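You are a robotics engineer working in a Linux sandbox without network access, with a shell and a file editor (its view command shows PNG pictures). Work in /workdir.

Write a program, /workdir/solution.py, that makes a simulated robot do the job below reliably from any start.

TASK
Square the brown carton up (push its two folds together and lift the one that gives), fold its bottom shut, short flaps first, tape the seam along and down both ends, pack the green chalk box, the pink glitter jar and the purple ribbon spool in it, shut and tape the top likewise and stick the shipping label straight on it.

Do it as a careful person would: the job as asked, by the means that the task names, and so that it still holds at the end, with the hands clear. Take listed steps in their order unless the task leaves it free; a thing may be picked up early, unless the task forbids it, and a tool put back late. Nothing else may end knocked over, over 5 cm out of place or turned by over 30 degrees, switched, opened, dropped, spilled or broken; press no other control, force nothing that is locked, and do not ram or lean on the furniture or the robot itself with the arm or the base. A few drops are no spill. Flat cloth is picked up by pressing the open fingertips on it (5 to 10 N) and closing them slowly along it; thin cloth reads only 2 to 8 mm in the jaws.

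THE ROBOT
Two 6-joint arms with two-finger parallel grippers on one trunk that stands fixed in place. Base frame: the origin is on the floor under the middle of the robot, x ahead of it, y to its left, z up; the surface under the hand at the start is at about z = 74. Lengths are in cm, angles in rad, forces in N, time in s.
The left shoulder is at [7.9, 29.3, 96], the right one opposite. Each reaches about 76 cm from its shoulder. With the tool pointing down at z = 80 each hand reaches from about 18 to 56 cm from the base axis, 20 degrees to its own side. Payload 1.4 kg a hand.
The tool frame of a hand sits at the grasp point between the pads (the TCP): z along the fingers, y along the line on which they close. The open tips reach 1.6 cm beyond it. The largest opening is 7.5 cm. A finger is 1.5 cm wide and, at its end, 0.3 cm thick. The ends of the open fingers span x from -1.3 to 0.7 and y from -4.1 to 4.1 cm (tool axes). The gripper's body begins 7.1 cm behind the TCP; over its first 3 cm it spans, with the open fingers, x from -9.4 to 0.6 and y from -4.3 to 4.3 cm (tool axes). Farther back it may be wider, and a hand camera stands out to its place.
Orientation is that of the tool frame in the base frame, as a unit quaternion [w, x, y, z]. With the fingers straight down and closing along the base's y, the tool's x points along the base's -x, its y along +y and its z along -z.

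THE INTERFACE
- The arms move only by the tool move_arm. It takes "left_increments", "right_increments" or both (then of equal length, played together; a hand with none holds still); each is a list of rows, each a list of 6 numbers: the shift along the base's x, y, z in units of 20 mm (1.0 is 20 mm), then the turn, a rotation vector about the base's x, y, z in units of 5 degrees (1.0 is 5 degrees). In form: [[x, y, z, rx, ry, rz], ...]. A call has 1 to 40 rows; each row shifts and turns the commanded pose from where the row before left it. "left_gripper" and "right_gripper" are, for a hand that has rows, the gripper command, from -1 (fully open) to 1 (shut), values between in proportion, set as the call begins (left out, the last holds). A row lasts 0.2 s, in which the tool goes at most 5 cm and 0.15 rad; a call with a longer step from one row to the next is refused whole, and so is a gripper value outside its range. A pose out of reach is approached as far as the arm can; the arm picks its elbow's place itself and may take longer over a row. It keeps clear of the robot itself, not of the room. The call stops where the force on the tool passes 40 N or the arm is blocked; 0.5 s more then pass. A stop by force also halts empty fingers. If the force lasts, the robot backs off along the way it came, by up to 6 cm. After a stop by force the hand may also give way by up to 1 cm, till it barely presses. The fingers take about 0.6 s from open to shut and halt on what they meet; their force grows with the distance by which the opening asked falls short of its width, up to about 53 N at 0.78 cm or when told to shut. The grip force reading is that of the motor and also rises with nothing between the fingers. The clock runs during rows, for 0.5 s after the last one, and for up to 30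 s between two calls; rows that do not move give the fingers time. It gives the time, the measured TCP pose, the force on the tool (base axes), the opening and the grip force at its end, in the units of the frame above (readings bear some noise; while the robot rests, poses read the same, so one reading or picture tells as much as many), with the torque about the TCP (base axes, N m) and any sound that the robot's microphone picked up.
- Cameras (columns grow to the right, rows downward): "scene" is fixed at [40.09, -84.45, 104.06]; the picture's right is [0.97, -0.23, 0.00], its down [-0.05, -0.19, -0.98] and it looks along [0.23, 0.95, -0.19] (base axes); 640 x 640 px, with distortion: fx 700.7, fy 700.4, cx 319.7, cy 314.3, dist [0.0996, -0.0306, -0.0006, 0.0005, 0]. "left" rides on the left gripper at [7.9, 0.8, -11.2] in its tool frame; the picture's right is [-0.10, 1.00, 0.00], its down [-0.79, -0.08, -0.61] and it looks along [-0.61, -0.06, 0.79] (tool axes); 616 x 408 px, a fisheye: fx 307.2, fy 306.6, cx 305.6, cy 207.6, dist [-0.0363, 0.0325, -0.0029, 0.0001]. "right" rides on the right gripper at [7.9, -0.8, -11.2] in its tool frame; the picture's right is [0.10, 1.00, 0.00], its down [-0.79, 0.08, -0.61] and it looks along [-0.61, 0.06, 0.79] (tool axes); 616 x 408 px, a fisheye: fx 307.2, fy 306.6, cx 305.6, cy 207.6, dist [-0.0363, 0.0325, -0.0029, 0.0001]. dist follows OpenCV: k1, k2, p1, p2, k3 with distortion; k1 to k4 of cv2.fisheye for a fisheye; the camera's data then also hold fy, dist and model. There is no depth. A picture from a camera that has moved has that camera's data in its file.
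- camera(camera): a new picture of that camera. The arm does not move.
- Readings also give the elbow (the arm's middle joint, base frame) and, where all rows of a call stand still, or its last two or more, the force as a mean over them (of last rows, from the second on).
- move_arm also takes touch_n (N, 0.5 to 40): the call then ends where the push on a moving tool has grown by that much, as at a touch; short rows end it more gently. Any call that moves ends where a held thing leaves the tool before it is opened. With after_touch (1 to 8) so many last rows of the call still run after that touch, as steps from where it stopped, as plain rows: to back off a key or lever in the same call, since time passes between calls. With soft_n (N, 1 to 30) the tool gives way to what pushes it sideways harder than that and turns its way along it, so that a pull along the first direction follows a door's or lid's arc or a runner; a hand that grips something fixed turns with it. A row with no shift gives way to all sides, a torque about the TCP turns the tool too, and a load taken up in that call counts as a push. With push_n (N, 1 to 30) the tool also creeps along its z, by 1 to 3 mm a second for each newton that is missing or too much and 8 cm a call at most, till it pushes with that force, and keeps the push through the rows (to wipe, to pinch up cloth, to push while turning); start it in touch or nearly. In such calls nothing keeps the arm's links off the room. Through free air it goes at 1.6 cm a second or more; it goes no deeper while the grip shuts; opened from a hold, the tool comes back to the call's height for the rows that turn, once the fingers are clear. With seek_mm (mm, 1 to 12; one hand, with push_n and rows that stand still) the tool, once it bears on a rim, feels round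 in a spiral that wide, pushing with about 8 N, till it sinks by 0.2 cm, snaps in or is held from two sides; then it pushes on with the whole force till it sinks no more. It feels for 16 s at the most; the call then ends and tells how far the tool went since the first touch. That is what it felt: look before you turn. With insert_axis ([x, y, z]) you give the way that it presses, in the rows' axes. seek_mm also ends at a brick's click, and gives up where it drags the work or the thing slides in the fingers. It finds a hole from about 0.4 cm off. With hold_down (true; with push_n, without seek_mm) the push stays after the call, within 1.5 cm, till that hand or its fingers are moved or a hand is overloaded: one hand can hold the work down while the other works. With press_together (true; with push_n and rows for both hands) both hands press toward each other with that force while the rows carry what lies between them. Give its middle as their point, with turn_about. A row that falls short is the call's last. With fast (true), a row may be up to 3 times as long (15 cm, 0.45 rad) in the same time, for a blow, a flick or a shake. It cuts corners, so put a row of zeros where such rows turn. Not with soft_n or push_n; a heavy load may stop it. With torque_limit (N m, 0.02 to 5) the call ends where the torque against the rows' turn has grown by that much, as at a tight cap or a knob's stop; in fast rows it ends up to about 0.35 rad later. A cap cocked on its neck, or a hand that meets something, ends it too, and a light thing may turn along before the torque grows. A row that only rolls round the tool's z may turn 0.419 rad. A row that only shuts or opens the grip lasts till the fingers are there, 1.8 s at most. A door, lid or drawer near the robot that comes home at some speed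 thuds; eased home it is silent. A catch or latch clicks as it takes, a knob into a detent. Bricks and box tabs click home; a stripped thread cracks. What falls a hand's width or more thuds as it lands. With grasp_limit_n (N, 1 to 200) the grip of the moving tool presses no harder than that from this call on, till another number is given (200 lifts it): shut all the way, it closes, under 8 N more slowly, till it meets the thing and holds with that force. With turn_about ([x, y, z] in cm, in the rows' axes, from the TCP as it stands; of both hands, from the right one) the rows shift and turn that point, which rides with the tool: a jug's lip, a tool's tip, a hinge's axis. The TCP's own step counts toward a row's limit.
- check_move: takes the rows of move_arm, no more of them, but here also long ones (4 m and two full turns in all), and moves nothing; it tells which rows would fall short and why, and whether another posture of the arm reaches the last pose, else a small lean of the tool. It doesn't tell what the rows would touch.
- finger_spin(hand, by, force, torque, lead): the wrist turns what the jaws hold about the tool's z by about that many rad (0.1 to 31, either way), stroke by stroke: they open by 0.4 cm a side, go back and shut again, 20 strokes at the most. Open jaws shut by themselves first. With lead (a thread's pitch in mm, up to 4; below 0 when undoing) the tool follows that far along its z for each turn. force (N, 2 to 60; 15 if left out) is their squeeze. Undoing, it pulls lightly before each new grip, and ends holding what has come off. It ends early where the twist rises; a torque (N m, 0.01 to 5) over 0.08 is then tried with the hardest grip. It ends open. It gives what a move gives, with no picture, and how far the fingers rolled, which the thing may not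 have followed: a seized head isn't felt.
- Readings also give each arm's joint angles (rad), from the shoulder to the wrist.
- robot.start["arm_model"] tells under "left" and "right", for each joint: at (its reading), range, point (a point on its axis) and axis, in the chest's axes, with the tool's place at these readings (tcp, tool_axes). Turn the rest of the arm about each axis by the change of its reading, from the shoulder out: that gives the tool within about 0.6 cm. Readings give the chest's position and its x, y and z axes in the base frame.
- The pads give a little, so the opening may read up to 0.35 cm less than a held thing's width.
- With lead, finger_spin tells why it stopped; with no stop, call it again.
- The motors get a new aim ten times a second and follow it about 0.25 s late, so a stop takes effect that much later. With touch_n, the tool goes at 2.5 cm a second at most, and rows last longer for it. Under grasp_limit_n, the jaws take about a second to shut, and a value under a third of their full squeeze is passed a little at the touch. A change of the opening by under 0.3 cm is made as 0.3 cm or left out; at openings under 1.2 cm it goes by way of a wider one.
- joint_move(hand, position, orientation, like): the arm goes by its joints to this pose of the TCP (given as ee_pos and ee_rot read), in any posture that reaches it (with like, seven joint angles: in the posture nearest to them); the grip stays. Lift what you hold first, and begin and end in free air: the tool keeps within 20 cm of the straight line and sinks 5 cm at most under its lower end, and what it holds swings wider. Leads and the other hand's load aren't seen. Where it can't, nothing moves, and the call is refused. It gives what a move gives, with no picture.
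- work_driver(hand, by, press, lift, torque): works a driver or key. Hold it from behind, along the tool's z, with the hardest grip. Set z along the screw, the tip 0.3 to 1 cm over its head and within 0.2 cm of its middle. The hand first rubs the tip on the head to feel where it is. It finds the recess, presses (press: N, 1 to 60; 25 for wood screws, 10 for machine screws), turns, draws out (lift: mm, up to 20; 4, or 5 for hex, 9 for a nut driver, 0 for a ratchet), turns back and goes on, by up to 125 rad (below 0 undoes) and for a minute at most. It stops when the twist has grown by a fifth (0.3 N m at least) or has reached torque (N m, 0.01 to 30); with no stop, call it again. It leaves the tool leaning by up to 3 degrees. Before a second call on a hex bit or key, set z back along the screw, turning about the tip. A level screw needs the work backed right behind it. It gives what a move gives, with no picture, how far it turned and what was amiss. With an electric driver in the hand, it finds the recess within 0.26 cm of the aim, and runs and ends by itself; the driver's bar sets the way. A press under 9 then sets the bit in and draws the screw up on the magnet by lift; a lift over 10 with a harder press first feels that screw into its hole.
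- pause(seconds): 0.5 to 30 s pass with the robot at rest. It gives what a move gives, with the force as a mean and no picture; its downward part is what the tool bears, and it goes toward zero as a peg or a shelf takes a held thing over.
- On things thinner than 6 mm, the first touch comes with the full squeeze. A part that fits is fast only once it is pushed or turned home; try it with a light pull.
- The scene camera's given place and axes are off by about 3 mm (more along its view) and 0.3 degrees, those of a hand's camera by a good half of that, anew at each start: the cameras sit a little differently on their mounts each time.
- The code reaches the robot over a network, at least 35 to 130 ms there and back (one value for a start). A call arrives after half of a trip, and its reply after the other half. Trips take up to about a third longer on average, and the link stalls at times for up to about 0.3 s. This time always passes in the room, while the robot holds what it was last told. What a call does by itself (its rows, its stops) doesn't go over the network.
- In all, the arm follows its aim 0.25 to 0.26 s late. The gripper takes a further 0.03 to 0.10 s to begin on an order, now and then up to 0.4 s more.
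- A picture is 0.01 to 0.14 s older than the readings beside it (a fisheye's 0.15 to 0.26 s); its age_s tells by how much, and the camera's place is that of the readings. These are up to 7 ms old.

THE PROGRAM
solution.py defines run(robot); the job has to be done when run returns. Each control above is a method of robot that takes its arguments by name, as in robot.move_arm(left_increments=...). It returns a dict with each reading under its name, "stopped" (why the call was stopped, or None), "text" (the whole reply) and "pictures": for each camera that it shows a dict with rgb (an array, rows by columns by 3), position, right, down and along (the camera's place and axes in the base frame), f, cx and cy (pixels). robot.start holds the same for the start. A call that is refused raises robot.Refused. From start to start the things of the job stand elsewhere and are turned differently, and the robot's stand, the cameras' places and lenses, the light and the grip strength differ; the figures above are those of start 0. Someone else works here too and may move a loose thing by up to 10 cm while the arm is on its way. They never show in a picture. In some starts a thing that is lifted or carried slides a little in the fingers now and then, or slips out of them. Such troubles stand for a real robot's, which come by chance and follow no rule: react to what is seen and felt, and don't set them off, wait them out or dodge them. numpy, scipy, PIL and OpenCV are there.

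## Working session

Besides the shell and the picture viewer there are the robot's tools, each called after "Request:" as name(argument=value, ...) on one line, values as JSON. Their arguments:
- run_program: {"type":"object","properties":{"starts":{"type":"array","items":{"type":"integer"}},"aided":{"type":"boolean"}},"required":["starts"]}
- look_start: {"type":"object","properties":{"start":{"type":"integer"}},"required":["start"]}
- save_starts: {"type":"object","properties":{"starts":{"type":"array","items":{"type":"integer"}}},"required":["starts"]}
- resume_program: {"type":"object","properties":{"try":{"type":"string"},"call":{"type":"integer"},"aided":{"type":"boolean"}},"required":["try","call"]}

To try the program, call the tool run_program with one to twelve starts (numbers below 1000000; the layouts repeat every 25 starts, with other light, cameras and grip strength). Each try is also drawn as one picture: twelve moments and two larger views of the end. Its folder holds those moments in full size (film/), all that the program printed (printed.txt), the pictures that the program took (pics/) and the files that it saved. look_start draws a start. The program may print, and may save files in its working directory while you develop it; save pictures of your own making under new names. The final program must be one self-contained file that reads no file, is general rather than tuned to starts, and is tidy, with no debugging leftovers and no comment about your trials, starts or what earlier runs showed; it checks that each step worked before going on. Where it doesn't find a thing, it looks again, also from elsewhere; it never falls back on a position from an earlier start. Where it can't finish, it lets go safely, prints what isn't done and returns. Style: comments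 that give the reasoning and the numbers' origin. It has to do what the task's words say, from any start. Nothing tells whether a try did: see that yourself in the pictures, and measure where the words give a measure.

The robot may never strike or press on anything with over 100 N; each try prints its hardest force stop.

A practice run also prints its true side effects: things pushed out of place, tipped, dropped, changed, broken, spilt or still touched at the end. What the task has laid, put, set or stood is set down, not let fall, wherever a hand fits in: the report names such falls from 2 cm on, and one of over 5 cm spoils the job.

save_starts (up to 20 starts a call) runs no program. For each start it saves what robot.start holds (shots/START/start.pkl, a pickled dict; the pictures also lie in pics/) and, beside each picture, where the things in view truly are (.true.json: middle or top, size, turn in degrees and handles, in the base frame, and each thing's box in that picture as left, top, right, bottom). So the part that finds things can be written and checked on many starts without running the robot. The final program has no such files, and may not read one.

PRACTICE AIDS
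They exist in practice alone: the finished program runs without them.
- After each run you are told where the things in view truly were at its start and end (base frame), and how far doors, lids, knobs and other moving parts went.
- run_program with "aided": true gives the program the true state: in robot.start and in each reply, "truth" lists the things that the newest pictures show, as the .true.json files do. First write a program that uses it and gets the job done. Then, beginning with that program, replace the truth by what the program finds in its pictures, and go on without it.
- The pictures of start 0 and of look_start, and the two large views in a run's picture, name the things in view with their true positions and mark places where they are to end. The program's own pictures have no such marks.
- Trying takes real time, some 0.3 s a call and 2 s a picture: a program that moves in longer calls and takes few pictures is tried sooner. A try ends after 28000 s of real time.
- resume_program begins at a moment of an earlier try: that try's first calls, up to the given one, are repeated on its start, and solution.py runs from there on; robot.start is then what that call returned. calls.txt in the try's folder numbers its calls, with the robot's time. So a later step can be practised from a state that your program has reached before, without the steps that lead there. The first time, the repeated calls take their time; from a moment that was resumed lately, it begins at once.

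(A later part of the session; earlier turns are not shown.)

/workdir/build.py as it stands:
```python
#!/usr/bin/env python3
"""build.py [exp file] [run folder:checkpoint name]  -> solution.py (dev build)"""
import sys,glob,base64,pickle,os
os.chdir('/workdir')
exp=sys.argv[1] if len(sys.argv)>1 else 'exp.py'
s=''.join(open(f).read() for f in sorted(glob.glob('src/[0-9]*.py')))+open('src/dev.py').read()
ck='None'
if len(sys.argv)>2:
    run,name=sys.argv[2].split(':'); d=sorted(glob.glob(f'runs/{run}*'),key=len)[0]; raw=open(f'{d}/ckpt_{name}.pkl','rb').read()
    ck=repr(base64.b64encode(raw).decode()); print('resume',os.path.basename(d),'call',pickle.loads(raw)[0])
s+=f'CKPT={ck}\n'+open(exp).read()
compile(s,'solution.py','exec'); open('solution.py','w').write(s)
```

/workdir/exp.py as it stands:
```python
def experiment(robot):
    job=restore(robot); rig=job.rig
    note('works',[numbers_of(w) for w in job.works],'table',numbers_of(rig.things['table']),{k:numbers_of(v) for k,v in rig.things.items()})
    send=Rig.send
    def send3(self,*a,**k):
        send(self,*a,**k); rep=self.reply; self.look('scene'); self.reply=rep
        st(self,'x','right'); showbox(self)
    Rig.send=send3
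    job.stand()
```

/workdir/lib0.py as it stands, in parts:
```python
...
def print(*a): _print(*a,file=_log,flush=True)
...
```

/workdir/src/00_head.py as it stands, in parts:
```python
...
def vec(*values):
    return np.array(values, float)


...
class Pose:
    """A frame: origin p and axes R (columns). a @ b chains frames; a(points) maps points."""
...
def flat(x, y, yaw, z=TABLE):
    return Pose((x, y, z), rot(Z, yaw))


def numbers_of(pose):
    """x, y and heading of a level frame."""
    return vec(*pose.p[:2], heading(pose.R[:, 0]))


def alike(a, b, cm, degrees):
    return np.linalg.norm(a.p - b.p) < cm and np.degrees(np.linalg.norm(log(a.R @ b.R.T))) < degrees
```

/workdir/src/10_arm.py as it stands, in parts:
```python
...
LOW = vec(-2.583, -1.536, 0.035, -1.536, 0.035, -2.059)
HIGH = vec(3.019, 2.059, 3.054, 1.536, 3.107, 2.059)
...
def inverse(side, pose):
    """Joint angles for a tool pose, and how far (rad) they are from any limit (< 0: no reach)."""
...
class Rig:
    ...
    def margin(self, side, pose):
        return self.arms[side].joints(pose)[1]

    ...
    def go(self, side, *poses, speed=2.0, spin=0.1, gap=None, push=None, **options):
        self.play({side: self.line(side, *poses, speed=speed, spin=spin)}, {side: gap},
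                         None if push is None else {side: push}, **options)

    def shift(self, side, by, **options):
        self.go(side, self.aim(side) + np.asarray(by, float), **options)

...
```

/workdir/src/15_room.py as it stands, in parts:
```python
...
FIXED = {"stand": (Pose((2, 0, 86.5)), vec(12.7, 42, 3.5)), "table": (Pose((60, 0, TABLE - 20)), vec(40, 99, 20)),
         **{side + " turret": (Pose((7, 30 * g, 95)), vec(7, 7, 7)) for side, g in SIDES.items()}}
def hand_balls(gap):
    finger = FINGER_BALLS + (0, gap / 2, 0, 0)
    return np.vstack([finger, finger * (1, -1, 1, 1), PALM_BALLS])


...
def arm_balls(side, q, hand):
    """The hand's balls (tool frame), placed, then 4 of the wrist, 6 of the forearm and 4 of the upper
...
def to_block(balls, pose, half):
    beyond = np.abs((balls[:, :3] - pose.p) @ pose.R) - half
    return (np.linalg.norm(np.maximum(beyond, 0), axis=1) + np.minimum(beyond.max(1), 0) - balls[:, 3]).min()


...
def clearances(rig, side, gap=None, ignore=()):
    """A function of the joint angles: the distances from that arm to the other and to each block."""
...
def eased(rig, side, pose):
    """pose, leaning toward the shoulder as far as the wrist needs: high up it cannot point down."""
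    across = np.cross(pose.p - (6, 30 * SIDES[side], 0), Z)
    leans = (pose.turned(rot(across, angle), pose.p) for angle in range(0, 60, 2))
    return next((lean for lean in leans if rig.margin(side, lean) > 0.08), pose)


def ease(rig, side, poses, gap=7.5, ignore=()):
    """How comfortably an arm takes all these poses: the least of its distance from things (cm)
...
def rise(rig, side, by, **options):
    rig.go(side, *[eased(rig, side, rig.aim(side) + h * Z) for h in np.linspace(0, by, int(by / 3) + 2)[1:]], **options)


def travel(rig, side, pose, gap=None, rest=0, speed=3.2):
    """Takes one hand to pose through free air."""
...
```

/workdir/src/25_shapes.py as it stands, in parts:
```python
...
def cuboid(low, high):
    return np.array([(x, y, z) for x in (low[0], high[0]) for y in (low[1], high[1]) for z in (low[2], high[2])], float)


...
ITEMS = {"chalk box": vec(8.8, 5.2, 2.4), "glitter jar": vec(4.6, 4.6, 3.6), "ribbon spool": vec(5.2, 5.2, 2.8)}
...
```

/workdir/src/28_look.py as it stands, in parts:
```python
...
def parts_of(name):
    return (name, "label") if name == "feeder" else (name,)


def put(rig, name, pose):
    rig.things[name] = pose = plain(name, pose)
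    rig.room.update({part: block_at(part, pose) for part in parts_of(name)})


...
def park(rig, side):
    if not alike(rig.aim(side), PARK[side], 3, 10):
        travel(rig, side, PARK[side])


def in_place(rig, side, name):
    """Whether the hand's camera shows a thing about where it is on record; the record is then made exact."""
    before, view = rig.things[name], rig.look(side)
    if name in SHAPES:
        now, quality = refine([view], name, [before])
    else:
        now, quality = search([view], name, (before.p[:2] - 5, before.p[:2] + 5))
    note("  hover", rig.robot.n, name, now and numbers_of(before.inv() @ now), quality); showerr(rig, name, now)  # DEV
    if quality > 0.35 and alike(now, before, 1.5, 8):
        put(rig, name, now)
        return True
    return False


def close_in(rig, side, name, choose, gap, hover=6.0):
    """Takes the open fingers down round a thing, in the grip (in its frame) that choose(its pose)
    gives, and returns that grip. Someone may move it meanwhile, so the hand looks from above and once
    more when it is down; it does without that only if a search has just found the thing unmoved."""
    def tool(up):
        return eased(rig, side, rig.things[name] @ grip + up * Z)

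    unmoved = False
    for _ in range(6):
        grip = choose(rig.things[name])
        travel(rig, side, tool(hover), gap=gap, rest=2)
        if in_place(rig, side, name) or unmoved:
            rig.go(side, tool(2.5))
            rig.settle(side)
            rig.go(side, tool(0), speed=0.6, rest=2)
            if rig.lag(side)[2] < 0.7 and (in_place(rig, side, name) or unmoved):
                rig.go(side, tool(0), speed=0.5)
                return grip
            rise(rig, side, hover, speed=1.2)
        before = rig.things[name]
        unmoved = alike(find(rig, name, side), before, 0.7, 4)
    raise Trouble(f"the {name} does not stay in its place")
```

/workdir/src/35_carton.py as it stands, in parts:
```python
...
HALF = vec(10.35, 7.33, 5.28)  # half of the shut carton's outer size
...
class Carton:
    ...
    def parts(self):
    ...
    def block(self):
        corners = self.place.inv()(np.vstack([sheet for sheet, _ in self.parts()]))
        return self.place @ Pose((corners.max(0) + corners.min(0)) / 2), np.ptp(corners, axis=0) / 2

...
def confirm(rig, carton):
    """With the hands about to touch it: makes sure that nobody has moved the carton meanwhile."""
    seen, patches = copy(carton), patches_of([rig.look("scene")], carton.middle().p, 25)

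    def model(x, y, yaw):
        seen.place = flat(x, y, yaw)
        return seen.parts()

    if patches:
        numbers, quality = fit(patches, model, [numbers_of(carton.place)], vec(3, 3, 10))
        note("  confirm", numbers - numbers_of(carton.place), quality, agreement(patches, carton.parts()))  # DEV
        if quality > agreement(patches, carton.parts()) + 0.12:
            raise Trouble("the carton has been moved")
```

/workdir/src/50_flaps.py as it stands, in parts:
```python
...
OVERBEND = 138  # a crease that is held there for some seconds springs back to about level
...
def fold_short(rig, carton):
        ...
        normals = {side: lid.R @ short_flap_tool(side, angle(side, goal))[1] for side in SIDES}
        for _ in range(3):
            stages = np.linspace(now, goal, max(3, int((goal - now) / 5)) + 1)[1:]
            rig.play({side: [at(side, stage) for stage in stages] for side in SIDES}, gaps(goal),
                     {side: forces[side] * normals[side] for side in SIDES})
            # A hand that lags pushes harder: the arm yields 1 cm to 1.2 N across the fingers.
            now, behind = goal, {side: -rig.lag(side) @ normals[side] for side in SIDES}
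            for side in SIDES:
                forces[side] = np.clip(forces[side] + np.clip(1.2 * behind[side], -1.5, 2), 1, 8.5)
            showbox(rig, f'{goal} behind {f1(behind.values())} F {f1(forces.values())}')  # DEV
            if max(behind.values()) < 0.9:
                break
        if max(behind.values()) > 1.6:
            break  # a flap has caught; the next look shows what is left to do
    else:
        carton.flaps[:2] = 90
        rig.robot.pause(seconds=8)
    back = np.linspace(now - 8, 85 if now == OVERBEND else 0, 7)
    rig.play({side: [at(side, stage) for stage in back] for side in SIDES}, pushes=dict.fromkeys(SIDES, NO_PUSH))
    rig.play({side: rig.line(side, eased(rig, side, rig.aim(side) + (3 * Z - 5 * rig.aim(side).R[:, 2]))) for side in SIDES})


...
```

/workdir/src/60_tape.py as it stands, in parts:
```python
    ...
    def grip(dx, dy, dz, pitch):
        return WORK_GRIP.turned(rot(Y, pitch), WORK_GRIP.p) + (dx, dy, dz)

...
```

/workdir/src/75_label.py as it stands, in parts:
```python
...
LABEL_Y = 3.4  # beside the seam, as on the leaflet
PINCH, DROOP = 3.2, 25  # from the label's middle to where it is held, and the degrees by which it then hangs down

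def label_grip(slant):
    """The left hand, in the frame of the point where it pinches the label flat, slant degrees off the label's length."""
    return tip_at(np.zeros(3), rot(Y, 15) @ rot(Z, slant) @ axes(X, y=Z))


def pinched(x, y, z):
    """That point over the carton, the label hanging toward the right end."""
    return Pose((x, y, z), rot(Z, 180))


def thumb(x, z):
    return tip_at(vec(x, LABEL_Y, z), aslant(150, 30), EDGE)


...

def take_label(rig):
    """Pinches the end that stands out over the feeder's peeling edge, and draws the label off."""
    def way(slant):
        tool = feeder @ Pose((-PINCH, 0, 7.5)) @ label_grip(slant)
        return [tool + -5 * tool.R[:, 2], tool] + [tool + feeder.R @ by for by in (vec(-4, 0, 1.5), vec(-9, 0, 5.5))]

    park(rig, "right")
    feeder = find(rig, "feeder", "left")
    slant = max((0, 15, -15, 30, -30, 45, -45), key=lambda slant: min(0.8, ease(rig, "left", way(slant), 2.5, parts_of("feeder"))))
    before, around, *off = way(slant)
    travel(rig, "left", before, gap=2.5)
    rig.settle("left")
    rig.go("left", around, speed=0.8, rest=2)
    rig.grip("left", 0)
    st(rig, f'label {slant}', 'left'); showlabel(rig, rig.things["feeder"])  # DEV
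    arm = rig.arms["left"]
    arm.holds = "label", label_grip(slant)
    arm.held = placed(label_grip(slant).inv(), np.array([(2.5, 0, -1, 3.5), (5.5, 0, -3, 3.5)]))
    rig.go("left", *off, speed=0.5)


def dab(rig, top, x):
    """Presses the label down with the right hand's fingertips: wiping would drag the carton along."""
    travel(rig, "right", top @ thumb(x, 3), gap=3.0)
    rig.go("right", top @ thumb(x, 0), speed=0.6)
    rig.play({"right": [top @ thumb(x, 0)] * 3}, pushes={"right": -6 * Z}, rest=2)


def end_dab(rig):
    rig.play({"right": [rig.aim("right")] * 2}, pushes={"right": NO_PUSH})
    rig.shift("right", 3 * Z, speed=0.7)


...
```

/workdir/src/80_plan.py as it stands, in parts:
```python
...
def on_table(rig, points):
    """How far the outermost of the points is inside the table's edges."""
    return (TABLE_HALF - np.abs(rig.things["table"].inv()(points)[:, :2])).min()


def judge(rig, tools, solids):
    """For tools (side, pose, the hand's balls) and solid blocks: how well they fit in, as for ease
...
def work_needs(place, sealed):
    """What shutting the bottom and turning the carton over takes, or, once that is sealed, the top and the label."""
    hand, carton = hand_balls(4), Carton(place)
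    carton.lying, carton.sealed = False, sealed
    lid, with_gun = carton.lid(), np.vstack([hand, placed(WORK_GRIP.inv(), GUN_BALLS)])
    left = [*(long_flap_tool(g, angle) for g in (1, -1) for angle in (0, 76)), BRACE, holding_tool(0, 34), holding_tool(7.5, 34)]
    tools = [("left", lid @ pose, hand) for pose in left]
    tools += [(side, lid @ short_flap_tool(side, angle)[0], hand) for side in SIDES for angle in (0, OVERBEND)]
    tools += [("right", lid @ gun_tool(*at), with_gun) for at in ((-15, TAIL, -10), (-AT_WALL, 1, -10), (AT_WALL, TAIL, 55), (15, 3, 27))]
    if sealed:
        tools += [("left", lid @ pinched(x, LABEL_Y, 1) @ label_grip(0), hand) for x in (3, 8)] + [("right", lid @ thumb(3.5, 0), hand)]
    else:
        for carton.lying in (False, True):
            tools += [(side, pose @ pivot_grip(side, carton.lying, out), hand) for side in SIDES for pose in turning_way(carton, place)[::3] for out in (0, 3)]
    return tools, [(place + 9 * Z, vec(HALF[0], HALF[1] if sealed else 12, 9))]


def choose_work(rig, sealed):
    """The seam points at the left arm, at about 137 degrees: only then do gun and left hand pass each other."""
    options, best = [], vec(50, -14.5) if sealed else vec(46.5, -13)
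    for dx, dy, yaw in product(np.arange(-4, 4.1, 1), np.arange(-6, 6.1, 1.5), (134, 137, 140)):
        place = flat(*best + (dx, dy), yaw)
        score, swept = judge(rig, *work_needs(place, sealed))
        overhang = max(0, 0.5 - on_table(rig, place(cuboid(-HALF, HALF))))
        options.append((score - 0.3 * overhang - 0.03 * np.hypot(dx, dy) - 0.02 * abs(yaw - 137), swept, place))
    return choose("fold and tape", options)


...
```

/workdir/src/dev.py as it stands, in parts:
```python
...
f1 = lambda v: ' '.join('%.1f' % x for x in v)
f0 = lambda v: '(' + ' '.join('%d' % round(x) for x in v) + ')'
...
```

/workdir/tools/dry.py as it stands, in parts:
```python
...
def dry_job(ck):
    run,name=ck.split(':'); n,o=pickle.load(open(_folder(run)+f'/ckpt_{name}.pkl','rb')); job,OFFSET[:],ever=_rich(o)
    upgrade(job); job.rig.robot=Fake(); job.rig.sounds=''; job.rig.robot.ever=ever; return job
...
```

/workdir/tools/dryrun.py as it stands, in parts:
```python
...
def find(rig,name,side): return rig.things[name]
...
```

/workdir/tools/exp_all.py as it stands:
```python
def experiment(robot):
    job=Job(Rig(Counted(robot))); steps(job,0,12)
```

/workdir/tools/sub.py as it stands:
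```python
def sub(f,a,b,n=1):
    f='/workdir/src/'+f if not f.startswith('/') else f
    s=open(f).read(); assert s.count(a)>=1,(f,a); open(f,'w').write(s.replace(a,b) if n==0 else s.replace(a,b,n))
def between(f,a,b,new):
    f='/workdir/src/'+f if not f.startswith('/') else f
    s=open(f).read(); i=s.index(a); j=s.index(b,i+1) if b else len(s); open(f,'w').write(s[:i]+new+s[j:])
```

```bash
cd /workdir && cat > /tmp/e1.py <<'EOF'
exec(open('/workdir/tools/sub.py').read())
sub('50_flaps.py','''                forces[side] = np.clip(forces[side] + np.clip(1.2 * behind[side], -1.5, 2), 1, 8.5)
''','''                forces[side] = np.clip(forces[side] + np.clip(1.2 * behind[side], -1.5, 2), 1, 8.5 if goal < 100 else 6)
''')
sub('50_flaps.py','''        if max(behind.values()) > 1.6:
            break  # a flap has caught; the next look shows what is left to do
''','''        if max(behind.values()) > 1.6 + (goal == OVERBEND):  # the last few degrees do not matter
            break  # a flap has caught; the next look shows what is left to do
''')
sub('28_look.py','''def in_place(rig, side, name):
    """Whether the hand's camera shows a thing about where it is on record; the record is then made exact."""
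''','''def spotted(rig, side, name):
    """A thing's exact place, if the hand's camera shows it about where it is on record."""
''')
sub('28_look.py','''    if quality > 0.35 and alike(now, before, 1.5, 8):
        put(rig, name, now)
        return True
    return False
''','''    return now if quality > 0.35 and alike(now, before, 1.5, 8) else None
''')
sub('28_look.py','''        if in_place(rig, side, name) or unmoved:
            rig.go(side, tool(2.5))
''','''        now = spotted(rig, side, name)
        if now or unmoved:
            put(rig, name, now or rig.things[name])
            rig.go(side, tool(2.5))
''')
sub('28_look.py','''(in_place(rig, side, name) or unmoved):
                rig.go(side, tool(0), speed=0.5)
                return grip''','''(spotted(rig, side, name) or unmoved):
                return grip''')
sub('28_look.py','before, 0.7, 4)','before, 1.5, 6)')
sub('35_carton.py','carton.parts()) + 0.12:','carton.parts()) + 0.16:')
EOF
python3 /tmp/e1.py; grep -n "in_place" src/*.py; for k in $(seq 0 24); do echo -n "$k: "; ls -d runs/*_start$k runs/*_start$((k+100)) 2>/dev/null | while read d; do [ -f $d/ckpt_2.pkl ] && echo -n "$(basename $d) "; done; echo; done
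```

```text
0: 088_start100 095_start100 
1: 088_start101 095_start101 
2: 
3: 082_start3 
4: 088_start104 
5: 088_start105 095_start105 
6: 088_start106 
7: 088_start107 
8: 068_start8 079_start8 082_start8 
9: 088_start109 
10: 088_start110 
11: 
12: 093_start112 
13: 068_start13 079_start13 082_start13 
14: 093_start114 095_start114 
15: 093_start115 095_start115 
16: 067_start16 068_start16 079_start16 082_start16 
17: 093_start117 
18: 093_start118 095_start118 
19: 
20: 093_start120 095_start120 
21: 093_start121 095_start121 
22: 093_start122 
23: 093_start123 095_start123 
24: 095_start124 
```

```bash
cd /workdir && cat src/60_tape.py src/70_pack.py
```

```text
# ---------------------------------------------------------------- the tape gun
# Frame: origin on the table under the pressure roller as the gun lies on its side plate,
# x from the handle to the head, y toward the blade and the roll.

ROLLER, MIDPLANE, HANDLE = 1.2, 2.9, 2.2  # the roller's radius, the middle plane's height, the handle's width
GUN_WEIGHT, GUN_MIDDLE = 3.5, vec(-12, 5, MIDPLANE)
GUN_BALLS = np.array([(0, 0, z, 1.4) for z in (-1.6, 0, 1.6)] + [(-3, 1.5, z, 1.8) for z in (-1.2, 1.2)]
                     + [(-10.5 + 2.8 * cosd(t), 6.2 + 2.8 * sind(t), 0, 2.9) for t in range(0, 360, 45)]
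                     + [(x, 3.35, 0, 1.9) for x in np.arange(-28.5, -14, 2.5)]) + (0, 0, MIDPLANE, 0)


def on_handle(x, lean, camera_to_head=False):
    return Pose((x, 3.35, MIDPLANE - 0.4), axes(vec(sind(lean), 0, -cosd(lean)), y=-Y if camera_to_head else Y))


# Only the working grip lets the wrist lead the gun along the seam, but it takes a gun only near by and
# turned to the left. The others reach ever farther, and hold it ever farther from its weight.
WORK_GRIP = on_handle(-19, 10, True)
CARRY_GRIPS = [on_handle(*at) for at in ((-21.5, 10), (-21.5, 25), (-22, 40), (-24, 48))]


def carry_grip(rig, *places):
    """The first grip in which the gun is easily reached at all these places, or else the best."""
    return max(CARRY_GRIPS, key=lambda grip: min(0.15, *(rig.margin("right", place @ grip) for place in places)))


def burden(rig, grip):
    """Tells the right arm that it bears the gun in this grip."""
    arm = rig.arms["right"]
    arm.holds, arm.held = ("gun", grip), placed(grip.inv(), GUN_BALLS)
    arm.weight, arm.weight_at, arm.push_at = GUN_WEIGHT, grip.inv()(GUN_MIDDLE), grip.inv()(MIDPLANE * Z)


def take_gun(rig, choose):
    find(rig, "gun", "right")
    grip = close_in(rig, "right", "gun", choose, 6.0, hover=7)
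    rig.homes.setdefault("gun", rig.things["gun"])
    rig.grip("right", 0, grasp_limit_n=200)
    st(rig, 'gun', 'right')  # DEV
    if not -0.4 < rig.gap("right") - HANDLE < 0.7:
        raise Trouble("missed the gun's handle")
    burden(rig, grip)
    del rig.room["gun"]
    rise(rig, "right", 5, speed=1.0)
    showgun(rig, grip)  # DEV


def lay_gun(rig, place):
    grip = rig.arms["right"].holds[1]
    travel(rig, "right", eased(rig, "right", place @ grip + 4 * Z), speed=2.2)
    rig.settle("right")
    showgun(rig, grip)  # DEV
    rig.go("right", eased(rig, "right", place @ grip), speed=0.6)
    rig.arms["right"].empty()
    rig.go("right", rig.aim("right"))  # the arm no longer bears its weight
    rig.grip("right", 6.0)
    put(rig, "gun", place)
    showerr(rig, "gun", place)  # DEV
    rise(rig, "right", 7)
    showerr(rig, "gun", place)  # DEV


def move_gun(rig, place):
    for _ in range(3):
        if alike(rig.things["gun"], place, 2.5, 8):
            return
        take_gun(rig, lambda gun: carry_grip(rig, gun, place))
        lay_gun(rig, place)
        find(rig, "gun", "right")
    raise Trouble("the gun does not come to lie where it should")


def measure_grip(rig):
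    """How the gun truly sits in the working grip, from the rims of its roll and core in the hand's camera."""
    def grip(dx, dy, dz, pitch):
        return WORK_GRIP.turned(rot(Y, pitch), WORK_GRIP.p) + (dx, dy, dz)

    def misses(numbers):
        return ((view.project((tool @ grip(*numbers).inv())(points)) - pixels) * normals).sum(1)

    view, tool, ring, numbers = rig.look("right"), rig.where("right"), circle(1, 0, 90), np.zeros(4)
    warmth = view.chroma[..., 0] - view.chroma[..., 1]
    for reach in (35, 15, 7, 4):
        gun, found = tool @ grip(*numbers).inv(), []
        # Glare may bleach the roll, so its blue core leads.
        for radius, channel in [(3.75, -warmth)] + [(5.5, warmth)] * (reach < 10):
            rim = radius * ring + (-10.5, 6.2, 5.3)
            pixels, normals, sharp = view.edges(channel, gun(rim), ring @ gun.R.T, np.cross(Z, ring) @ gun.R.T, reach, 0.1)
            found.append((rim[sharp], pixels[sharp], normals[sharp]))
        points, pixels, normals = map(np.concatenate, zip(*found))
        if len(points) < 15:
            raise Trouble("the gun is not in the hand as it should be")
        numbers = least_squares(lambda numbers: np.r_[misses(numbers), reach * numbers * (0, 1, 1, 0.03)], numbers, loss="soft_l1").x
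    note("  grip", numbers, len(points), np.median(np.abs(misses(numbers))))  # DEV
    numbers[1:] -= (numbers[1], 0, 1.2)  # what a gun that sits true reads, by the dark seam round its core
    burden(rig, grip(*numbers))
    if not alike(grip(*numbers), WORK_GRIP, 1.6, 7):
        raise Trouble("the gun has slid in the fingers")
    return grip(*numbers)


def gun_tool(x, z, lean, grip=WORK_GRIP):
    """The tool, in the carton's top frame, with the roller at (x, z) and the handle leaning lean
    degrees the way it goes."""
    along, toward_blade = vec(-sind(lean), 0, -cosd(lean)), vec(-cosd(lean), 0, sind(lean))
    return Pose((x, 0, z), np.column_stack([along, toward_blade, np.cross(along, toward_blade)])) @ Pose(-MIDPLANE * Z) @ grip


AT_WALL = HALF[0] + ROLLER
TAIL = -4.1  # where the strip ends on each end wall: short of the other seam's strip
BRACE = tip_at(vec(6, -5.6, 0), aslant(-60, 68), EDGE)  # beside the gun's way, on the far flap


def tape_seam(rig, carton):
    """Rolls one strip up the right end, along the seam and down the left end, where the blade cuts
    it. The left hand holds the flaps down, then the carton against the roller's push. Once the tape
    sticks the strip is finished come what may, as breaking off would tear it."""
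    top, arm = carton.top(), rig.arms["right"]

    def roll(x, z, lean, ahead, down, rest=0):
        held = vec(0, 0, rig.arms["left"].push[2]) - 0.6 * ahead * top.R[:, 0]
        rig.play({"right": rig.line("right", top @ gun_tool(x, z, lean, grip), speed=0.5, spin=0.05), "left": [rig.aim("left")]},
                 pushes={"right": top.R @ vec(ahead, 0, -down), "left": held}, rest=rest)
        at = top.inv()(rig.where("right")(arm.push_at))
        note(f'#{rig.robot.n}', f1((x, z, lean, ahead, down)), 'at', f1(at), 'box', f1((top.inv() @ true_box(rig)).p[:2]), rig.reply.get('heard', ''), flapstr(rig.robot.truth)[10:24])  # DEV
        return at

    def lay(x, z, lean, ahead, down, rest=0):
        """The tape sticks only under some 3 N, and then it is heard to rip off the roll; else press harder."""
        rig.sounds = ""
        for harder in (1, 1.2, 1.4):
            at = roll(x, z, lean, harder * ahead, harder * down, rest)
            if "snap" in rig.sounds:
                raise Trouble("the tape has torn")
            if "rip" in rig.sounds:
                break
            rest = 2
        return at

    travel(rig, "right", top @ gun_tool(-15, TAIL, -10), speed=2.2, rest=2)
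    grip = measure_grip(rig)
    hold_shut(rig, carton)
    roll(-AT_WALL - 0.9, TAIL, -10, 0, 0)
    rig.settle("right", point=arm.push_at)
    showgun(rig, grip)  # DEV
    roll(-AT_WALL, TAIL, -10, 0, 0)
    lay(-AT_WALL, TAIL, -10, 5, 0, rest=2)
    x, _, z = lay(-AT_WALL, -1.4, -10, 5, 0)
    # Over the edge the roller springs forward, 1.2 cm for each newton; it goes on from where it has got to.
    for z in np.arange(max(z + 0.4, -0.8), 3, 0.4):
        if x > -9.0:  # the long flaps begin 0.7 cm short of the wall
            break
        x = roll(-AT_WALL + max(0, z - 0.4), z, -10, 2.8, 0)[0]
    arm.aim, arm.push = top @ gun_tool(x, ROLLER, -10, grip), -5 * Z
    lay(x + 0.4, ROLLER, -10, 0.3, 5.5, rest=2)  # the tape tears if it is drawn over 4 cm without sticking
    lay(max(-4, x + 2), ROLLER, -10, 0.3, 5.5)
    carton.flaps[:] = 90
    rig.play({"left": [rig.aim("left")] * 2}, pushes={"left": NO_PUSH})
    rig.go("left", rig.aim("left") + (3 * Z + 2 * top.R[:, 0]), speed=1)
    rig.go("left", top @ BRACE + 3 * Z, top @ BRACE + 1.5 * Z, gap=0)
    rig.go("left", top @ BRACE, speed=0.5)
    rig.play({"left": [top @ BRACE] * 3}, pushes={"left": -9.5 * Z})
    lay(2, ROLLER, 20, 0.3, 5.5)
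    z = lay(8.5, ROLLER, 55, 0.3, 5.5)[2]
    for x in np.arange(9.2, 14.5, 0.5):
        if z < 0:
            break
        z = roll(x, ROLLER, 55, 0.3, 4.5)[2]
    roll(AT_WALL, -1.5, 55, -3, 0.5)
    roll(AT_WALL, -1.6, 55, -5, 0)
    lay(AT_WALL, TAIL, 55, -5, 0)
    # Raising the handle by some 20 degrees brings the blade onto the tape.
    for lean in (27, 18, 10):
        roll(AT_WALL, TAIL, lean, -3.5, 0)
        if "snap" in rig.sounds:
            break
    roll(AT_WALL, TAIL, lean, 0, 0)
    roll(AT_WALL + 3, TAIL, 27, 0, 0)
    rig.go("right", top @ gun_tool(AT_WALL + 4, 3, 27, grip), speed=1)
    rig.play({"left": [rig.aim("left")] * 2}, pushes={"left": NO_PUSH})
    rig.shift("left", 5 * Z)
    rig.room["carton"] = carton.block()


def shows(views, face, spots, beside):
    """The share of the spots on a face of the carton (a frame, z outward) that look unlike the bare card
    beside each in any view, as glare may hide that in one. None if most of them are out of sight."""
    points = face(np.stack([spots, *beside]))
    seen, unlike = np.zeros((2, len(spots)), bool)
    for view in views:
        if unit(view.pose.p - face.p) @ face.R[:, 2] > 0.3:
            clear, *looks = (view.sample(channel, points.reshape(-1, 3)).reshape(points.shape[:2])
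                             for channel in (1.0 - view.hidden, np.log(view.light), *view.chroma.transpose(2, 0, 1)))
            looks, clear = np.stack(looks, 2), clear.min(0) > 0.9
            seen |= clear
            # Tape and label differ from card by 0.3 and more in these logarithms, card from card by under 0.1.
            unlike |= clear & (np.linalg.norm(looks[0] - looks[1:], axis=2).min(0) > 0.15)
    return unlike[seen].mean() if seen.mean() > 0.6 else None


def check_tape(views, carton):
    """The strip must lie on both flaps all along, and run 3 cm down the ends, as far as these are in view."""
    top = carton.top()
    faces = [(top, np.arange(-9, 9.1, 1))] + [(top @ Pose(g * HALF[0] * X, rot(Y, 90 * g)), g * np.arange(1, 3.1, 0.4)) for g in (1, -1)]
    for face, xs in faces:
        spots = np.array([(x, y, 0) for x in xs for y in (-0.8, 0.8)])
        share = shows(views, face, spots, [spots * (1, 0, 0) + y * Y for y in (-5, 5)])
        note("  tape", share)  # DEV
        if share is not None and share < 0.7:
            raise Trouble("the tape does not cover the seam and both ends")


# ---------------------------------------------------------------- the things to pack
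# Frame of each: origin under its middle, x along its length.

PACKING_LEANS, MOVING_LEANS = (-10, -20), (-20, -30, -10, 5, 20, 35, 48)


def packed(x, y, z, bearing, sideways, endways):
    return Pose((x, y, z), exp(np.radians([sideways, endways, 0])) @ rot(Z, bearing) @ DOWN)


# Where the tool lets each go, in the carton's frame. The hand with its camera is longer than the
# carton, so it leans away from the camera, which then clears the flaps.
# They stand in a row with the tall jar in the middle, where the short flaps do not reach down.
PACKED = {"chalk box": packed(-7.2, 0, 5.3, 0, -4, 11), "glitter jar": packed(2.0, -1.0, 5.7, 180, -7, -11),
          "ribbon spool": packed(7.2, 0.8, 5.7, 185, 4, -6)}


def item_grip(name, bearing, lean):
    """Tool pose, in a thing's frame, whose fingertips reach 1.5 cm down its sides. The chalk box
    is taken near one end, so that the rest of it lies under the palm."""
    along = 2.0 * cosd(bearing) * (name == "chalk box")
    return Pose((along, 0, ITEMS[name][2] - 1.5), aslant(bearing, lean)) @ Pose((0.3, 0, -1.6 + abs(lean) / 90))


def grip_ease(rig, side, name, tool):
    if rig.margin(side, tool) < 0.02:
        return -1.0
    return min(1.5, ease(rig, side, [tool, eased(rig, side, tool + 6 * Z)], ignore=(name, "table", "other arm")))


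def handiest(rig, side, name, pose, leans):
    """The ease of the best grip on a thing at pose, and that grip; of equals, the earlier lean."""
    best = (-9, None)
    for lean in leans:
        grips = [item_grip(name, bearing, lean) for bearing in range(0, 360, 180 if name == "chalk box" else 15)]
        option = max(((grip_ease(rig, side, name, pose @ grip), grip) for grip in grips), key=lambda option: option[0])
        if option[0] > best[0] + 0.1:
            best = option
        if best[0] > 1.0:
            break
    return best


def holding(rig, side, name):
    return -0.7 < rig.gap(side) - ITEMS[name][1] < 0.4


def check_hold(rig, side):
    name = rig.arms[side].holds[0]
    if not holding(rig, side, name):
        raise Trouble(f"lost the {name}")


def take_item(rig, side, name, leans):
    def choose(pose):
        score, grip = handiest(rig, side, name, pose, leans)
        if score < 0:
            raise Trouble(f"the {name} is out of reach")
        return grip

    park(rig, OTHER[side])
    grip = close_in(rig, side, name, choose, 7.5)
    rig.grip(side, 0, grasp_limit_n=20)  # thirty times their weight, and short of denting them
    st(rig, name, side); showitem(rig, name, side)  # DEV
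    if not holding(rig, side, name):
        raise Trouble(f"missed the {name}")
    del rig.room[name]
    arm = rig.arms[side]
    arm.holds = name, grip
    arm.held = placed(grip.inv(), np.array([(x * (ITEMS[name][0] - 4.6), 0, 1.5, 3.0) for x in (-0.5, 0.5)]))
    rise(rig, side, 6)
    check_hold(rig, side)
    return grip


def let_go(rig, side, height):
    arm = rig.arms[side]
    check_hold(rig, side)
    rig.grip(side, ITEMS[arm.holds[0]][1] + 0.9, grasp_limit_n=200)
    arm.empty()
    rise(rig, side, height, speed=1.2)


def set_down(rig, side, place):
    name, grip = rig.arms[side].holds
    travel(rig, side, eased(rig, side, place @ grip + 5 * Z))
    rig.go(side, place @ grip + 2 * Z)
    rig.settle(side)
    rig.go(side, place @ grip + -0.2 * Z, speed=0.5)
    let_go(rig, side, 6)
    put(rig, name, place)


def packing_way(rig, name, place):
    """Straight down, but a centimetre farther from the end wall till the thing is inside."""
    inward = -np.sign(PACKED[name].p[0]) * (name != "glitter jar") * X
    return [eased(rig, "left", place @ (PACKED[name] + (h * Z + (h > 3) * inward))) for h in (18, 14, 11, 8, 5, 2.5, 0)]


def pack_item(rig, name, carton):
    take_item(rig, "left", name, PACKING_LEANS)
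    way = packing_way(rig, name, carton.place)
    travel(rig, "left", way[0])
    confirm(rig, carton)
    rig.go("left", way[1])
    rig.settle("left")
    check_hold(rig, "left")
    rig.go("left", *way[2:], speed=0.8)
    st(rig, 'in', 'left'); showbox(rig); showitem(rig, name)  # DEV
    let_go(rig, "left", 16)
    showitem(rig, name)  # DEV
```

```bash
cd /workdir && cat > /tmp/e2.py <<'EOF'
exec(open('/workdir/tools/sub.py').read())
between('75_label.py','def take_label(rig):','    before, around, *off = way(slant)','''def peeling_way(feeder, slant):
    """The left hand before the label, round it, and as it draws it off."""
    tool = feeder @ Pose((-PINCH, 0, 7.5)) @ label_grip(slant)
    return [tool + -5 * tool.R[:, 2], tool] + [tool + feeder.R @ by for by in (vec(-4, 0, 1.5), vec(-9, 0, 5.5))]


def peeling_ease(rig, slant):
    """As ease; beyond 1.5 cm more room is worth less than a straighter grip."""
    way = peeling_way(rig.things["feeder"], slant)
    room = min(clearances(rig, "left", 2.5, (*parts_of("feeder"), "other arm"))(inverse("left", pose)[0]).min() for pose in way)
    return min(0.8, room / 2, *(10 * rig.margin("left", pose) for pose in way))


def take_label(rig):
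    """Pinches the end that stands out over the feeder's peeling edge, and draws the label off."""
    park(rig, "right")
    feeder = find(rig, "feeder", "left")
    slant = max(SLANTS, key=lambda slant: peeling_ease(rig, slant))
''')
sub('75_label.py','before, around, *off = way(slant)','before, around, *off = peeling_way(feeder, slant)')
sub('75_label.py','''

def label_grip(slant):''','''SLANTS = 0, 15, -15, 30, -30, 45, -45, 60, -60


def label_grip(slant):''')
EOF
python3 /tmp/e2.py; sed -n 1,45p src/75_label.py; cp tools/exp_all.py exp.py; ./build.py
cat > /tmp/t1.py <<'EOF'
exec(open('/workdir/tools/dry.py').read())
L={0:'095_start100',1:'095_start101',3:'082_start3',4:'088_start104',5:'095_start105',6:'088_start106',7:'088_start107',8:'082_start8',9:'088_start109',10:'088_start110',12:'093_start112',13:'082_start13',14:'095_start114',15:'095_start115',16:'082_start16',17:'093_start117',18:'095_start118',20:'095_start120',21:'095_start121',22:'093_start122',23:'095_start123',24:'095_start124'}
for k,r in L.items():
    job=dry_job(r+':2'); rig=job.rig
    for n in (*ITEMS,'flat carton'): rig.room.pop(n,None)
    c=Carton(job.works[1]); c.lying=False; c.sealed=True; c.flaps[:]=90; rig.room['carton']=c.block()
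    out=[]
    for s in SLANTS:
        way=peeling_way(rig.things['feeder'],s); m=min(rig.margin('left',p) for p in way)
        if m>0.0:
            d=clearances(rig,'left',2.5,(*parts_of('feeder'),'other arm')); D=np.min([d(inverse('left',p)[0]) for p in way],0); names=['ahead','arm']+[n for n in {**FIXED,**rig.room} if n not in parts_of('feeder')]
            out.append(f'{s}:m{m:.2f}/{names[D.argmin()][:4]}{D.min():.1f}')
    print(k,f0(numbers_of(rig.things['feeder'])),f0(numbers_of(job.works[1])),' '.join(out))
EOF
python3 /tmp/t1.py 2>&1 | tail -30
```

```text
# ---------------------------------------------------------------- the label

LABEL_Y = 3.4  # beside the seam, as on the leaflet
PINCH, DROOP = 3.2, 25  # from the label's middle to where it is held, and the degrees by which it then hangs down
SLANTS = 0, 15, -15, 30, -30, 45, -45, 60, -60


def label_grip(slant):
    """The left hand, in the frame of the point where it pinches the label flat, slant degrees off the label's length."""
    return tip_at(np.zeros(3), rot(Y, 15) @ rot(Z, slant) @ axes(X, y=Z))


def pinched(x, y, z):
    """That point over the carton, the label hanging toward the right end."""
    return Pose((x, y, z), rot(Z, 180))


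def thumb(x, z):
    return tip_at(vec(x, LABEL_Y, z), aslant(150, 30), EDGE)


def label_at(views, carton, pinch, droop):
    """How far the label is from where it should be, if it is meant to reach out from the frame pinch and to
    droop so many degrees: a pose in that frame, or None if it is not there. In the arms' shadow it is as
    grey as the table, so only that part of it counts which is seen against the carton."""
    def model(x, y, yaw):
        return [((pinch @ Pose((x, y, 0), rot(Z, yaw) @ rot(Y, droop)))(LABEL * (1, 1, 0) + PINCH * X), "paper")]

    for view in views:
        outline = cv2.convexHull(view.project(carton.middle()(cuboid(0.4 - HALF, HALF - 0.4))).astype(np.int32))
        within = cv2.fillConvexPoly(np.zeros_like(view.hidden), outline, 1) > view.hidden
        view.tints["paper"] = within * np.clip(3 - 16 * np.linalg.norm(view.chroma, axis=2), -1, 1).astype(np.float32)
    (x, y, yaw), quality = fit(patches_of(views, pinch(PINCH * X), 9), model, [np.zeros(3)], vec(1, 1, 8))
    note("  label seen", x, y, yaw, quality)  # DEV
    return Pose((x, y, 0), rot(Z, yaw)) if quality > 0.6 and np.hypot(x, y) < 4 else None


def peeling_way(feeder, slant):
    """The left hand before the label, round it, and as it draws it off."""
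    tool = feeder @ Pose((-PINCH, 0, 7.5)) @ label_grip(slant)
    return [tool + -5 * tool.R[:, 2], tool] + [tool + feeder.R @ by for by in (vec(-4, 0, 1.5), vec(-9, 0, 5.5))]


0 (58 19 2) (51 -16 137) 0:m0.11/tabl2.9 15:m0.39/tabl2.6 30:m0.28/tabl1.9 45:m0.14/cart-2.5 -60:m0.02/tabl2.2
1 (64 19 37) (50 -16 137) 0:m0.35/cart1.5 -15:m0.58/tabl3.6 -30:m0.36/tabl3.4 -45:m0.12/tabl3.2
3 (61 17 7) (50 -16 137) 0:m0.44/tabl3.8 15:m0.46/tabl3.6 -15:m0.22/tabl3.9 30:m0.23/cart1.8 -30:m0.10/tabl3.7 -45:m0.11/tabl3.5 -60:m0.13/tabl3.2
4 (53 19 3) (50 -16 137) 0:m0.08/stan0.7 15:m0.41/tabl3.2 30:m0.21/tabl2.5 45:m0.14/cart-1.1
5 (70 0 22) (50 -14 137) -15:m0.61/cart-3.6 -30:m0.72/cart-3.1 -45:m0.54/cart-2.4 -60:m0.42/cart-0.9
6 (48 21 -16) (50 -16 137) 45:m0.23/stan0.8 60:m0.06/tabl1.4
7 (61 19 35) (50 -14 137) 0:m0.26/cart1.1 15:m0.06/cart-1.2 -15:m0.47/cart2.2 -30:m0.25/tabl3.7
8 (60 12 0) (49 -18 140) 0:m0.47/tabl3.8 15:m0.52/tabl3.6 -15:m0.27/tabl3.9 30:m0.28/cart0.3 -30:m0.16/tabl3.7 -45:m0.17/tabl3.5 -60:m0.21/tabl3.2
9 (68 12 22) (50 -14 137) 0:m0.43/cart-0.3 15:m0.07/cart-1.2 -15:m0.66/cart0.4 -30:m0.40/cart1.2 -45:m0.24/tabl3.2 -60:m0.17/tabl2.9
10 (60 13 26) (50 -18 137) 0:m0.27/cart1.5 15:m0.16/cart-1.4 -15:m0.50/tabl3.6 -30:m0.23/tabl3.5
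12 (65 16 12) (50 -14 137) 0:m0.59/tabl3.5 15:m0.46/cart1.4 -15:m0.34/tabl3.6 30:m0.25/cart-2.0 -30:m0.19/tabl3.5 -45:m0.15/tabl3.2 -60:m0.14/tabl2.9
13 (55 27 22) (51 -14 137) 0:m0.27/tabl2.8 15:m0.28/tabl2.6 30:m0.17/cart1.4
14 (57 10 8) (48 -20 134) 0:m0.51/tabl3.5 15:m0.30/tabl3.2 -15:m0.17/tabl3.6 30:m0.18/cart-1.0
15 (55 11 -33) (48 -20 137) -15:m0.14/tabl3.6 30:m0.10/stan1.5 -30:m0.12/tabl3.4 45:m0.25/tabl1.8 60:m0.21/tabl1.1
16 (56 27 -8) (50 -14 137) 30:m0.09/tabl2.6 -30:m0.00/left1.6 45:m0.33/tabl1.8 60:m0.09/tabl1.1
17 (58 18 1) (50 -14 137) 0:m0.11/tabl2.8 15:m0.38/tabl2.6 30:m0.34/tabl1.9 45:m0.17/cart-1.8 -60:m0.07/tabl2.2
18 (57 6 27) (49 -14 140) 0:m0.27/cart-5.2 -15:m0.43/cart-3.4 -30:m0.30/cart-1.6
20 (59 19 2) (50 -14 137) 0:m0.20/tabl3.5 15:m0.46/tabl3.3 -15:m0.02/left3.3 30:m0.29/tabl2.6 45:m0.12/cart-1.8 -45:m0.02/tabl3.2 -60:m0.14/tabl2.9
21 (64 4 27) (50 -14 137) 0:m0.20/cart-4.3 -15:m0.44/cart-4.6 -30:m0.54/cart-4.3 -45:m0.28/cart-3.1 -60:m0.11/cart-1.1
22 (62 5 17) (50 -13 137) 0:m0.39/cart-5.2 15:m0.19/cart-5.5 -15:m0.64/cart-4.4 -30:m0.34/cart-2.5 -45:m0.15/cart-0.7 -60:m0.05/cart1.2
23 (62 18 -10) (50 -14 137) 0:m0.13/tabl3.5 15:m0.28/tabl3.3 -15:m0.11/tabl3.6 30:m0.47/tabl2.6 -30:m0.20/tabl3.4 45:m0.34/tabl1.8 -45:m0.30/tabl3.2 60:m0.12/cart-3.3
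24 (50 11 -9) (46 -20 137) 0:m0.09/stan-0.8 15:m0.42/stan0.6 30:m0.24/tabl2.9 45:m0.16/cart0.6
```

```bash
cd /workdir && cat > /tmp/e3.py <<'EOF'
exec(open('/workdir/tools/sub.py').read())
between('75_label.py','def peeling_ease(rig, slant):','def take_label(rig):','''def peelings(rig):
    """For each slant, the ease of taking the label but for the carton, and the balls that the arm takes up."""
    for slant in SLANTS:
        way = peeling_way(rig.things["feeder"], slant)
        if min(rig.margin("left", pose) for pose in way) > 0:
            yield (slant, ease(rig, "left", way, 2.5, [*rig.room, "other arm"]),
                   np.vstack([arm_balls("left", inverse("left", pose)[0], hand_balls(2.5)) for pose in way]))


def best_peeling(options, carton):
    """The ease and the slant of the best of them beside the block carton; of equals, the straightest."""
    return max(((min(0.8, score, to_block(swept, *carton) / 2), slant) for slant, score, swept in options),
               key=lambda option: option[0], default=(-9, 0))


''')
sub('75_label.py','''    slant = max(SLANTS, key=lambda slant: peeling_ease(rig, slant))
''','''    slant = best_peeling(peelings(rig), rig.room["carton"])[1]
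''')
sub('80_plan.py','''    options, best = [], vec(50, -14.5) if sealed else vec(46.5, -13)
''','''    options, peeling, best = [], list(peelings(rig)), vec(50, -14.5) if sealed else vec(46.5, -13)
''')
sub('80_plan.py','''        overhang = max(0, 0.5 - on_table(rig, place(cuboid(-HALF, HALF))))
''','''        if sealed:
            score -= 0.6 * max(0, 0.6 - best_peeling(peeling, (place + HALF[2] * Z, HALF))[0])
        overhang = max(0, 0.5 - on_table(rig, place(cuboid(-HALF, HALF))))
''')
EOF
python3 /tmp/e3.py; ./build.py
cat > /tmp/t1.py <<'EOF'
exec(open('/workdir/tools/dry.py').read())
L={0:'095_start100',1:'095_start101',3:'082_start3',4:'088_start104',5:'095_start105',6:'088_start106',7:'088_start107',8:'082_start8',9:'088_start109',10:'088_start110',12:'093_start112',13:'082_start13',14:'095_start114',15:'095_start115',16:'082_start16',17:'093_start117',18:'095_start118',20:'095_start120',21:'095_start121',22:'093_start122',23:'095_start123',24:'095_start124'}
note=lambda *a:None
for k,r in L.items():
    if k not in (5,18,21,22,24,9,6,4): continue
    job=dry_job(r+':2'); rig=job.rig
    old=job.works[1]; new,_=choose_work(rig,True)
    P=list(peelings(rig))
    print(k,f0(numbers_of(rig.things['feeder'])),*[f'| {f1(numbers_of(w))} judge {judge(rig,*work_needs(w,True))[0]:.2f} peel %.2f %d'%best_peeling(P,(w+HALF[2]*Z,HALF))+f' edge {on_table(rig, w(cuboid(-HALF, HALF))):.1f}' for w in (old,new)])
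EOF
python3 /tmp/t1.py 2>&1 | tail -30
```

```text
4 (53 19 3) | 50.0 -16.0 137.0 judge 1.20 peel 0.80 15 edge 14.2 | 50.0 -16.0 137.0 judge 1.20 peel 0.80 15 edge 14.2
5 (70 0 22) | 50.0 -14.5 137.0 judge 1.20 peel -0.28 -60 edge 4.6 | 51.0 -17.5 137.0 judge 1.20 peel 0.41 -60 edge 5.7
6 (48 21 -16) | 50.0 -16.0 137.0 judge 1.20 peel 0.78 45 edge 14.4 | 50.0 -16.0 137.0 judge 1.20 peel 0.78 45 edge 14.4
9 (68 12 22) | 50.0 -14.5 137.0 judge 1.20 peel 0.80 -30 edge 5.4 | 50.0 -14.5 137.0 judge 1.20 peel 0.80 -30 edge 5.4
18 (57 6 27) | 49.0 -14.5 140.0 judge 0.18 peel -0.92 -30 edge 9.4 | 47.0 -20.5 137.0 judge 0.25 peel 0.80 -30 edge 7.4
21 (64 4 27) | 50.0 -14.5 137.0 judge 1.20 peel -0.38 -60 edge 10.2 | 52.0 -16.0 137.0 judge 1.20 peel 0.72 -60 edge 12.2
22 (62 5 17) | 50.0 -13.0 137.0 judge 1.20 peel 0.49 -60 edge 10.4 | 50.0 -14.5 140.0 judge 1.15 peel 0.61 -45 edge 10.4
24 (50 11 -9) | 46.0 -20.5 137.0 judge -0.22 peel 0.80 30 edge 5.8 | 46.0 -20.5 137.0 judge -0.22 peel 0.80 30 edge 5.8
```

```bash
cd /workdir && (LAST=12 timeout 500 python3 tools/dryrun.py 095_start105:1 095_start121:1 2>&1 | grep -v "^  moves\|gun grip" | awk '/^==|place to|TROUBLE|^time/{print} /^-- stick/{p=1} /^-- put/{p=0} p' | cut -c1-170) & (LAST=12 timeout 500 python3 tools/dryrun.py 093_start122:1 095_start118:1 2>&1 | grep -v "^  moves\|gun grip" | awk '/^==|place to|TROUBLE|^time/{print} /^-- stick/{p=1} /^-- put/{p=0} p' | cut -c1-170 > /tmp/o2); wait; cat /tmp/o2
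```

```text
== 095_start105:1
  place to fold and tape [ 46.5 -14.5 137. ] 1.07
  place to fold and tape [ 51.  -17.5 137. ] 0.99
  place to pack [40.  2. 70.] 0.27
  place to square the carton [ 42. -16.  92.] 0.7
  place to lay the gun [ 65.  -59.9  24. ] 1.08
-- stick the label on 3086
  dry#381 take_label:75  l m=0.50 feeder=-6.4 label=-3.7
time 45 rows 3427
== 095_start121:1
  place to fold and tape [ 46.5 -13.  137. ] 1.12
  place to fold and tape [ 52. -16. 137.] 1.12
  place to pack [36. -4. 50.] 0.98
  place to square the carton [42. -7. 82.] 0.68
  place to lay the gun [ 59. -69.  12.] 1.09
-- stick the label on 2906
  dry#363 take_label:75  l m=0.22 feeder=-6.4 label=-3.7
  dry#367 dab:80  r m=0.01 
  dry#374 end_dab:87  r m=0.00 
time 43 rows 3250
== 093_start122:1
  place to fold and tape [ 46.5 -16.  137. ] 1.03
  place to fold and tape [ 50.  -14.5 140. ] 1.01
  place to pack [38. -2. 50.] 0.92
  place to square the carton [ 42. -16.  92.] 0.57
  place to lay the gun [ 62.  -62.9  24. ] 1.11
-- stick the label on 3023
  dry#372 take_label:75  l m=0.24 feeder=-6.4 label=-3.7
time 46 rows 3309
== 095_start118:1
  place to fold and tape [ 46.5 -13.  137. ] 1.04
  place to fold and tape [ 47.  -20.5 137. ] 0.05
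  place to pack [38. -4. 50.] 1.0
  place to square the carton [ 42. -31.  81.] -0.06
  place to lay the gun [ 65.  -59.9  24. ] 1.09
  place to lay the gun aside [ 79.2 -66.1   0. ] 1.07
-- stick the label on 3042
  dry#383 take_label:75  l m=0.37 feeder=-6.4 label=-3.7
time 53 rows 3377
```

```bash
cd /workdir && cat > /tmp/t1.py <<'EOF'
exec(open('/workdir/tools/dry.py').read())
np.set_printoptions(precision=2)
job=dry_job('095_start121:2'); rig=job.rig
for w in (flat(50,-14.5,137),flat(52,-16,137),flat(47,-20.5,137)):
    top=w+2*HALF[2]*Z
    for x in (-3.5,0,3.5):
        print(numbers_of(w),x,[ (round(rig.margin('right',top@thumb(x,z)),2)) for z in (0,3)], inverse('right',top@thumb(x,3))[0], round(rig.margin('right',eased(rig,'right',top@thumb(x,3))),2))
print(LOW,HIGH)
EOF
python3 /tmp/t1.py
```

```text
[ 50.  -14.5 137. ] -3.5 [np.float64(0.24), np.float64(0.13)] [ 0.13  0.83  1.    1.4   1.06 -1.76] 0.13
[ 50.  -14.5 137. ] 0 [np.float64(0.31), np.float64(0.25)] [ 0.19  0.71  1.21  1.28  1.05 -1.69] 0.25
[ 50.  -14.5 137. ] 3.5 [np.float64(0.39), np.float64(0.35)] [ 0.26  0.62  1.37  1.18  1.05 -1.61] 0.35
[ 52. -16. 137.] -3.5 [np.float64(0.13), np.float64(0.0)] [ 0.09  0.96  0.78  1.52  1.06 -1.8 ] 0.09
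[ 52. -16. 137.] 0 [np.float64(0.26), np.float64(0.16)] [ 0.15  0.81  1.05  1.37  1.05 -1.74] 0.16
[ 52. -16. 137.] 3.5 [np.float64(0.33), np.float64(0.28)] [ 0.21  0.69  1.24  1.25  1.05 -1.67] 0.28
[ 47.  -20.5 137. ] -3.5 [np.float64(0.09), np.float64(0.09)] [-0.    0.69  1.24  1.37  1.07 -1.91] 0.09
[ 47.  -20.5 137. ] 0 [np.float64(0.16), np.float64(0.16)] [ 0.06  0.58  1.43  1.27  1.06 -1.84] 0.16
[ 47.  -20.5 137. ] 3.5 [np.float64(0.24), np.float64(0.24)] [ 0.13  0.48  1.58  1.18  1.06 -1.77] 0.24
[-2.58 -1.54  0.04 -1.54  0.04 -2.06] [3.02 2.06 3.05 1.54 3.11 2.06]
```

```bash
cd /workdir && cat > /tmp/e4.py <<'EOF'
exec(open('/workdir/tools/sub.py').read())
sub('75_label.py','travel(rig, "right", top @ thumb(x, 3), gap=3.0)','travel(rig, "right", eased(rig, "right", top @ thumb(x, 3)), gap=3.0)')
sub('75_label.py','rig.shift("right", 3 * Z, speed=0.7)','rise(rig, "right", 3, speed=0.7)')
sub('80_plan.py','''        tools += [("left", lid @ pinched(x, LABEL_Y, 1) @ label_grip(0), hand) for x in (3, 8)] + [("right", lid @ thumb(3.5, 0), hand)]
''','''        tools += [("left", lid @ pinched(x, LABEL_Y, 1) @ label_grip(0), hand) for x in (3, 8)]
        tools += [("right", lid @ thumb(x, 0), hand) for x in (-3.5, 3.5)]
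''')
EOF
python3 /tmp/e4.py; ./build.py
```

```text
(no output)
```

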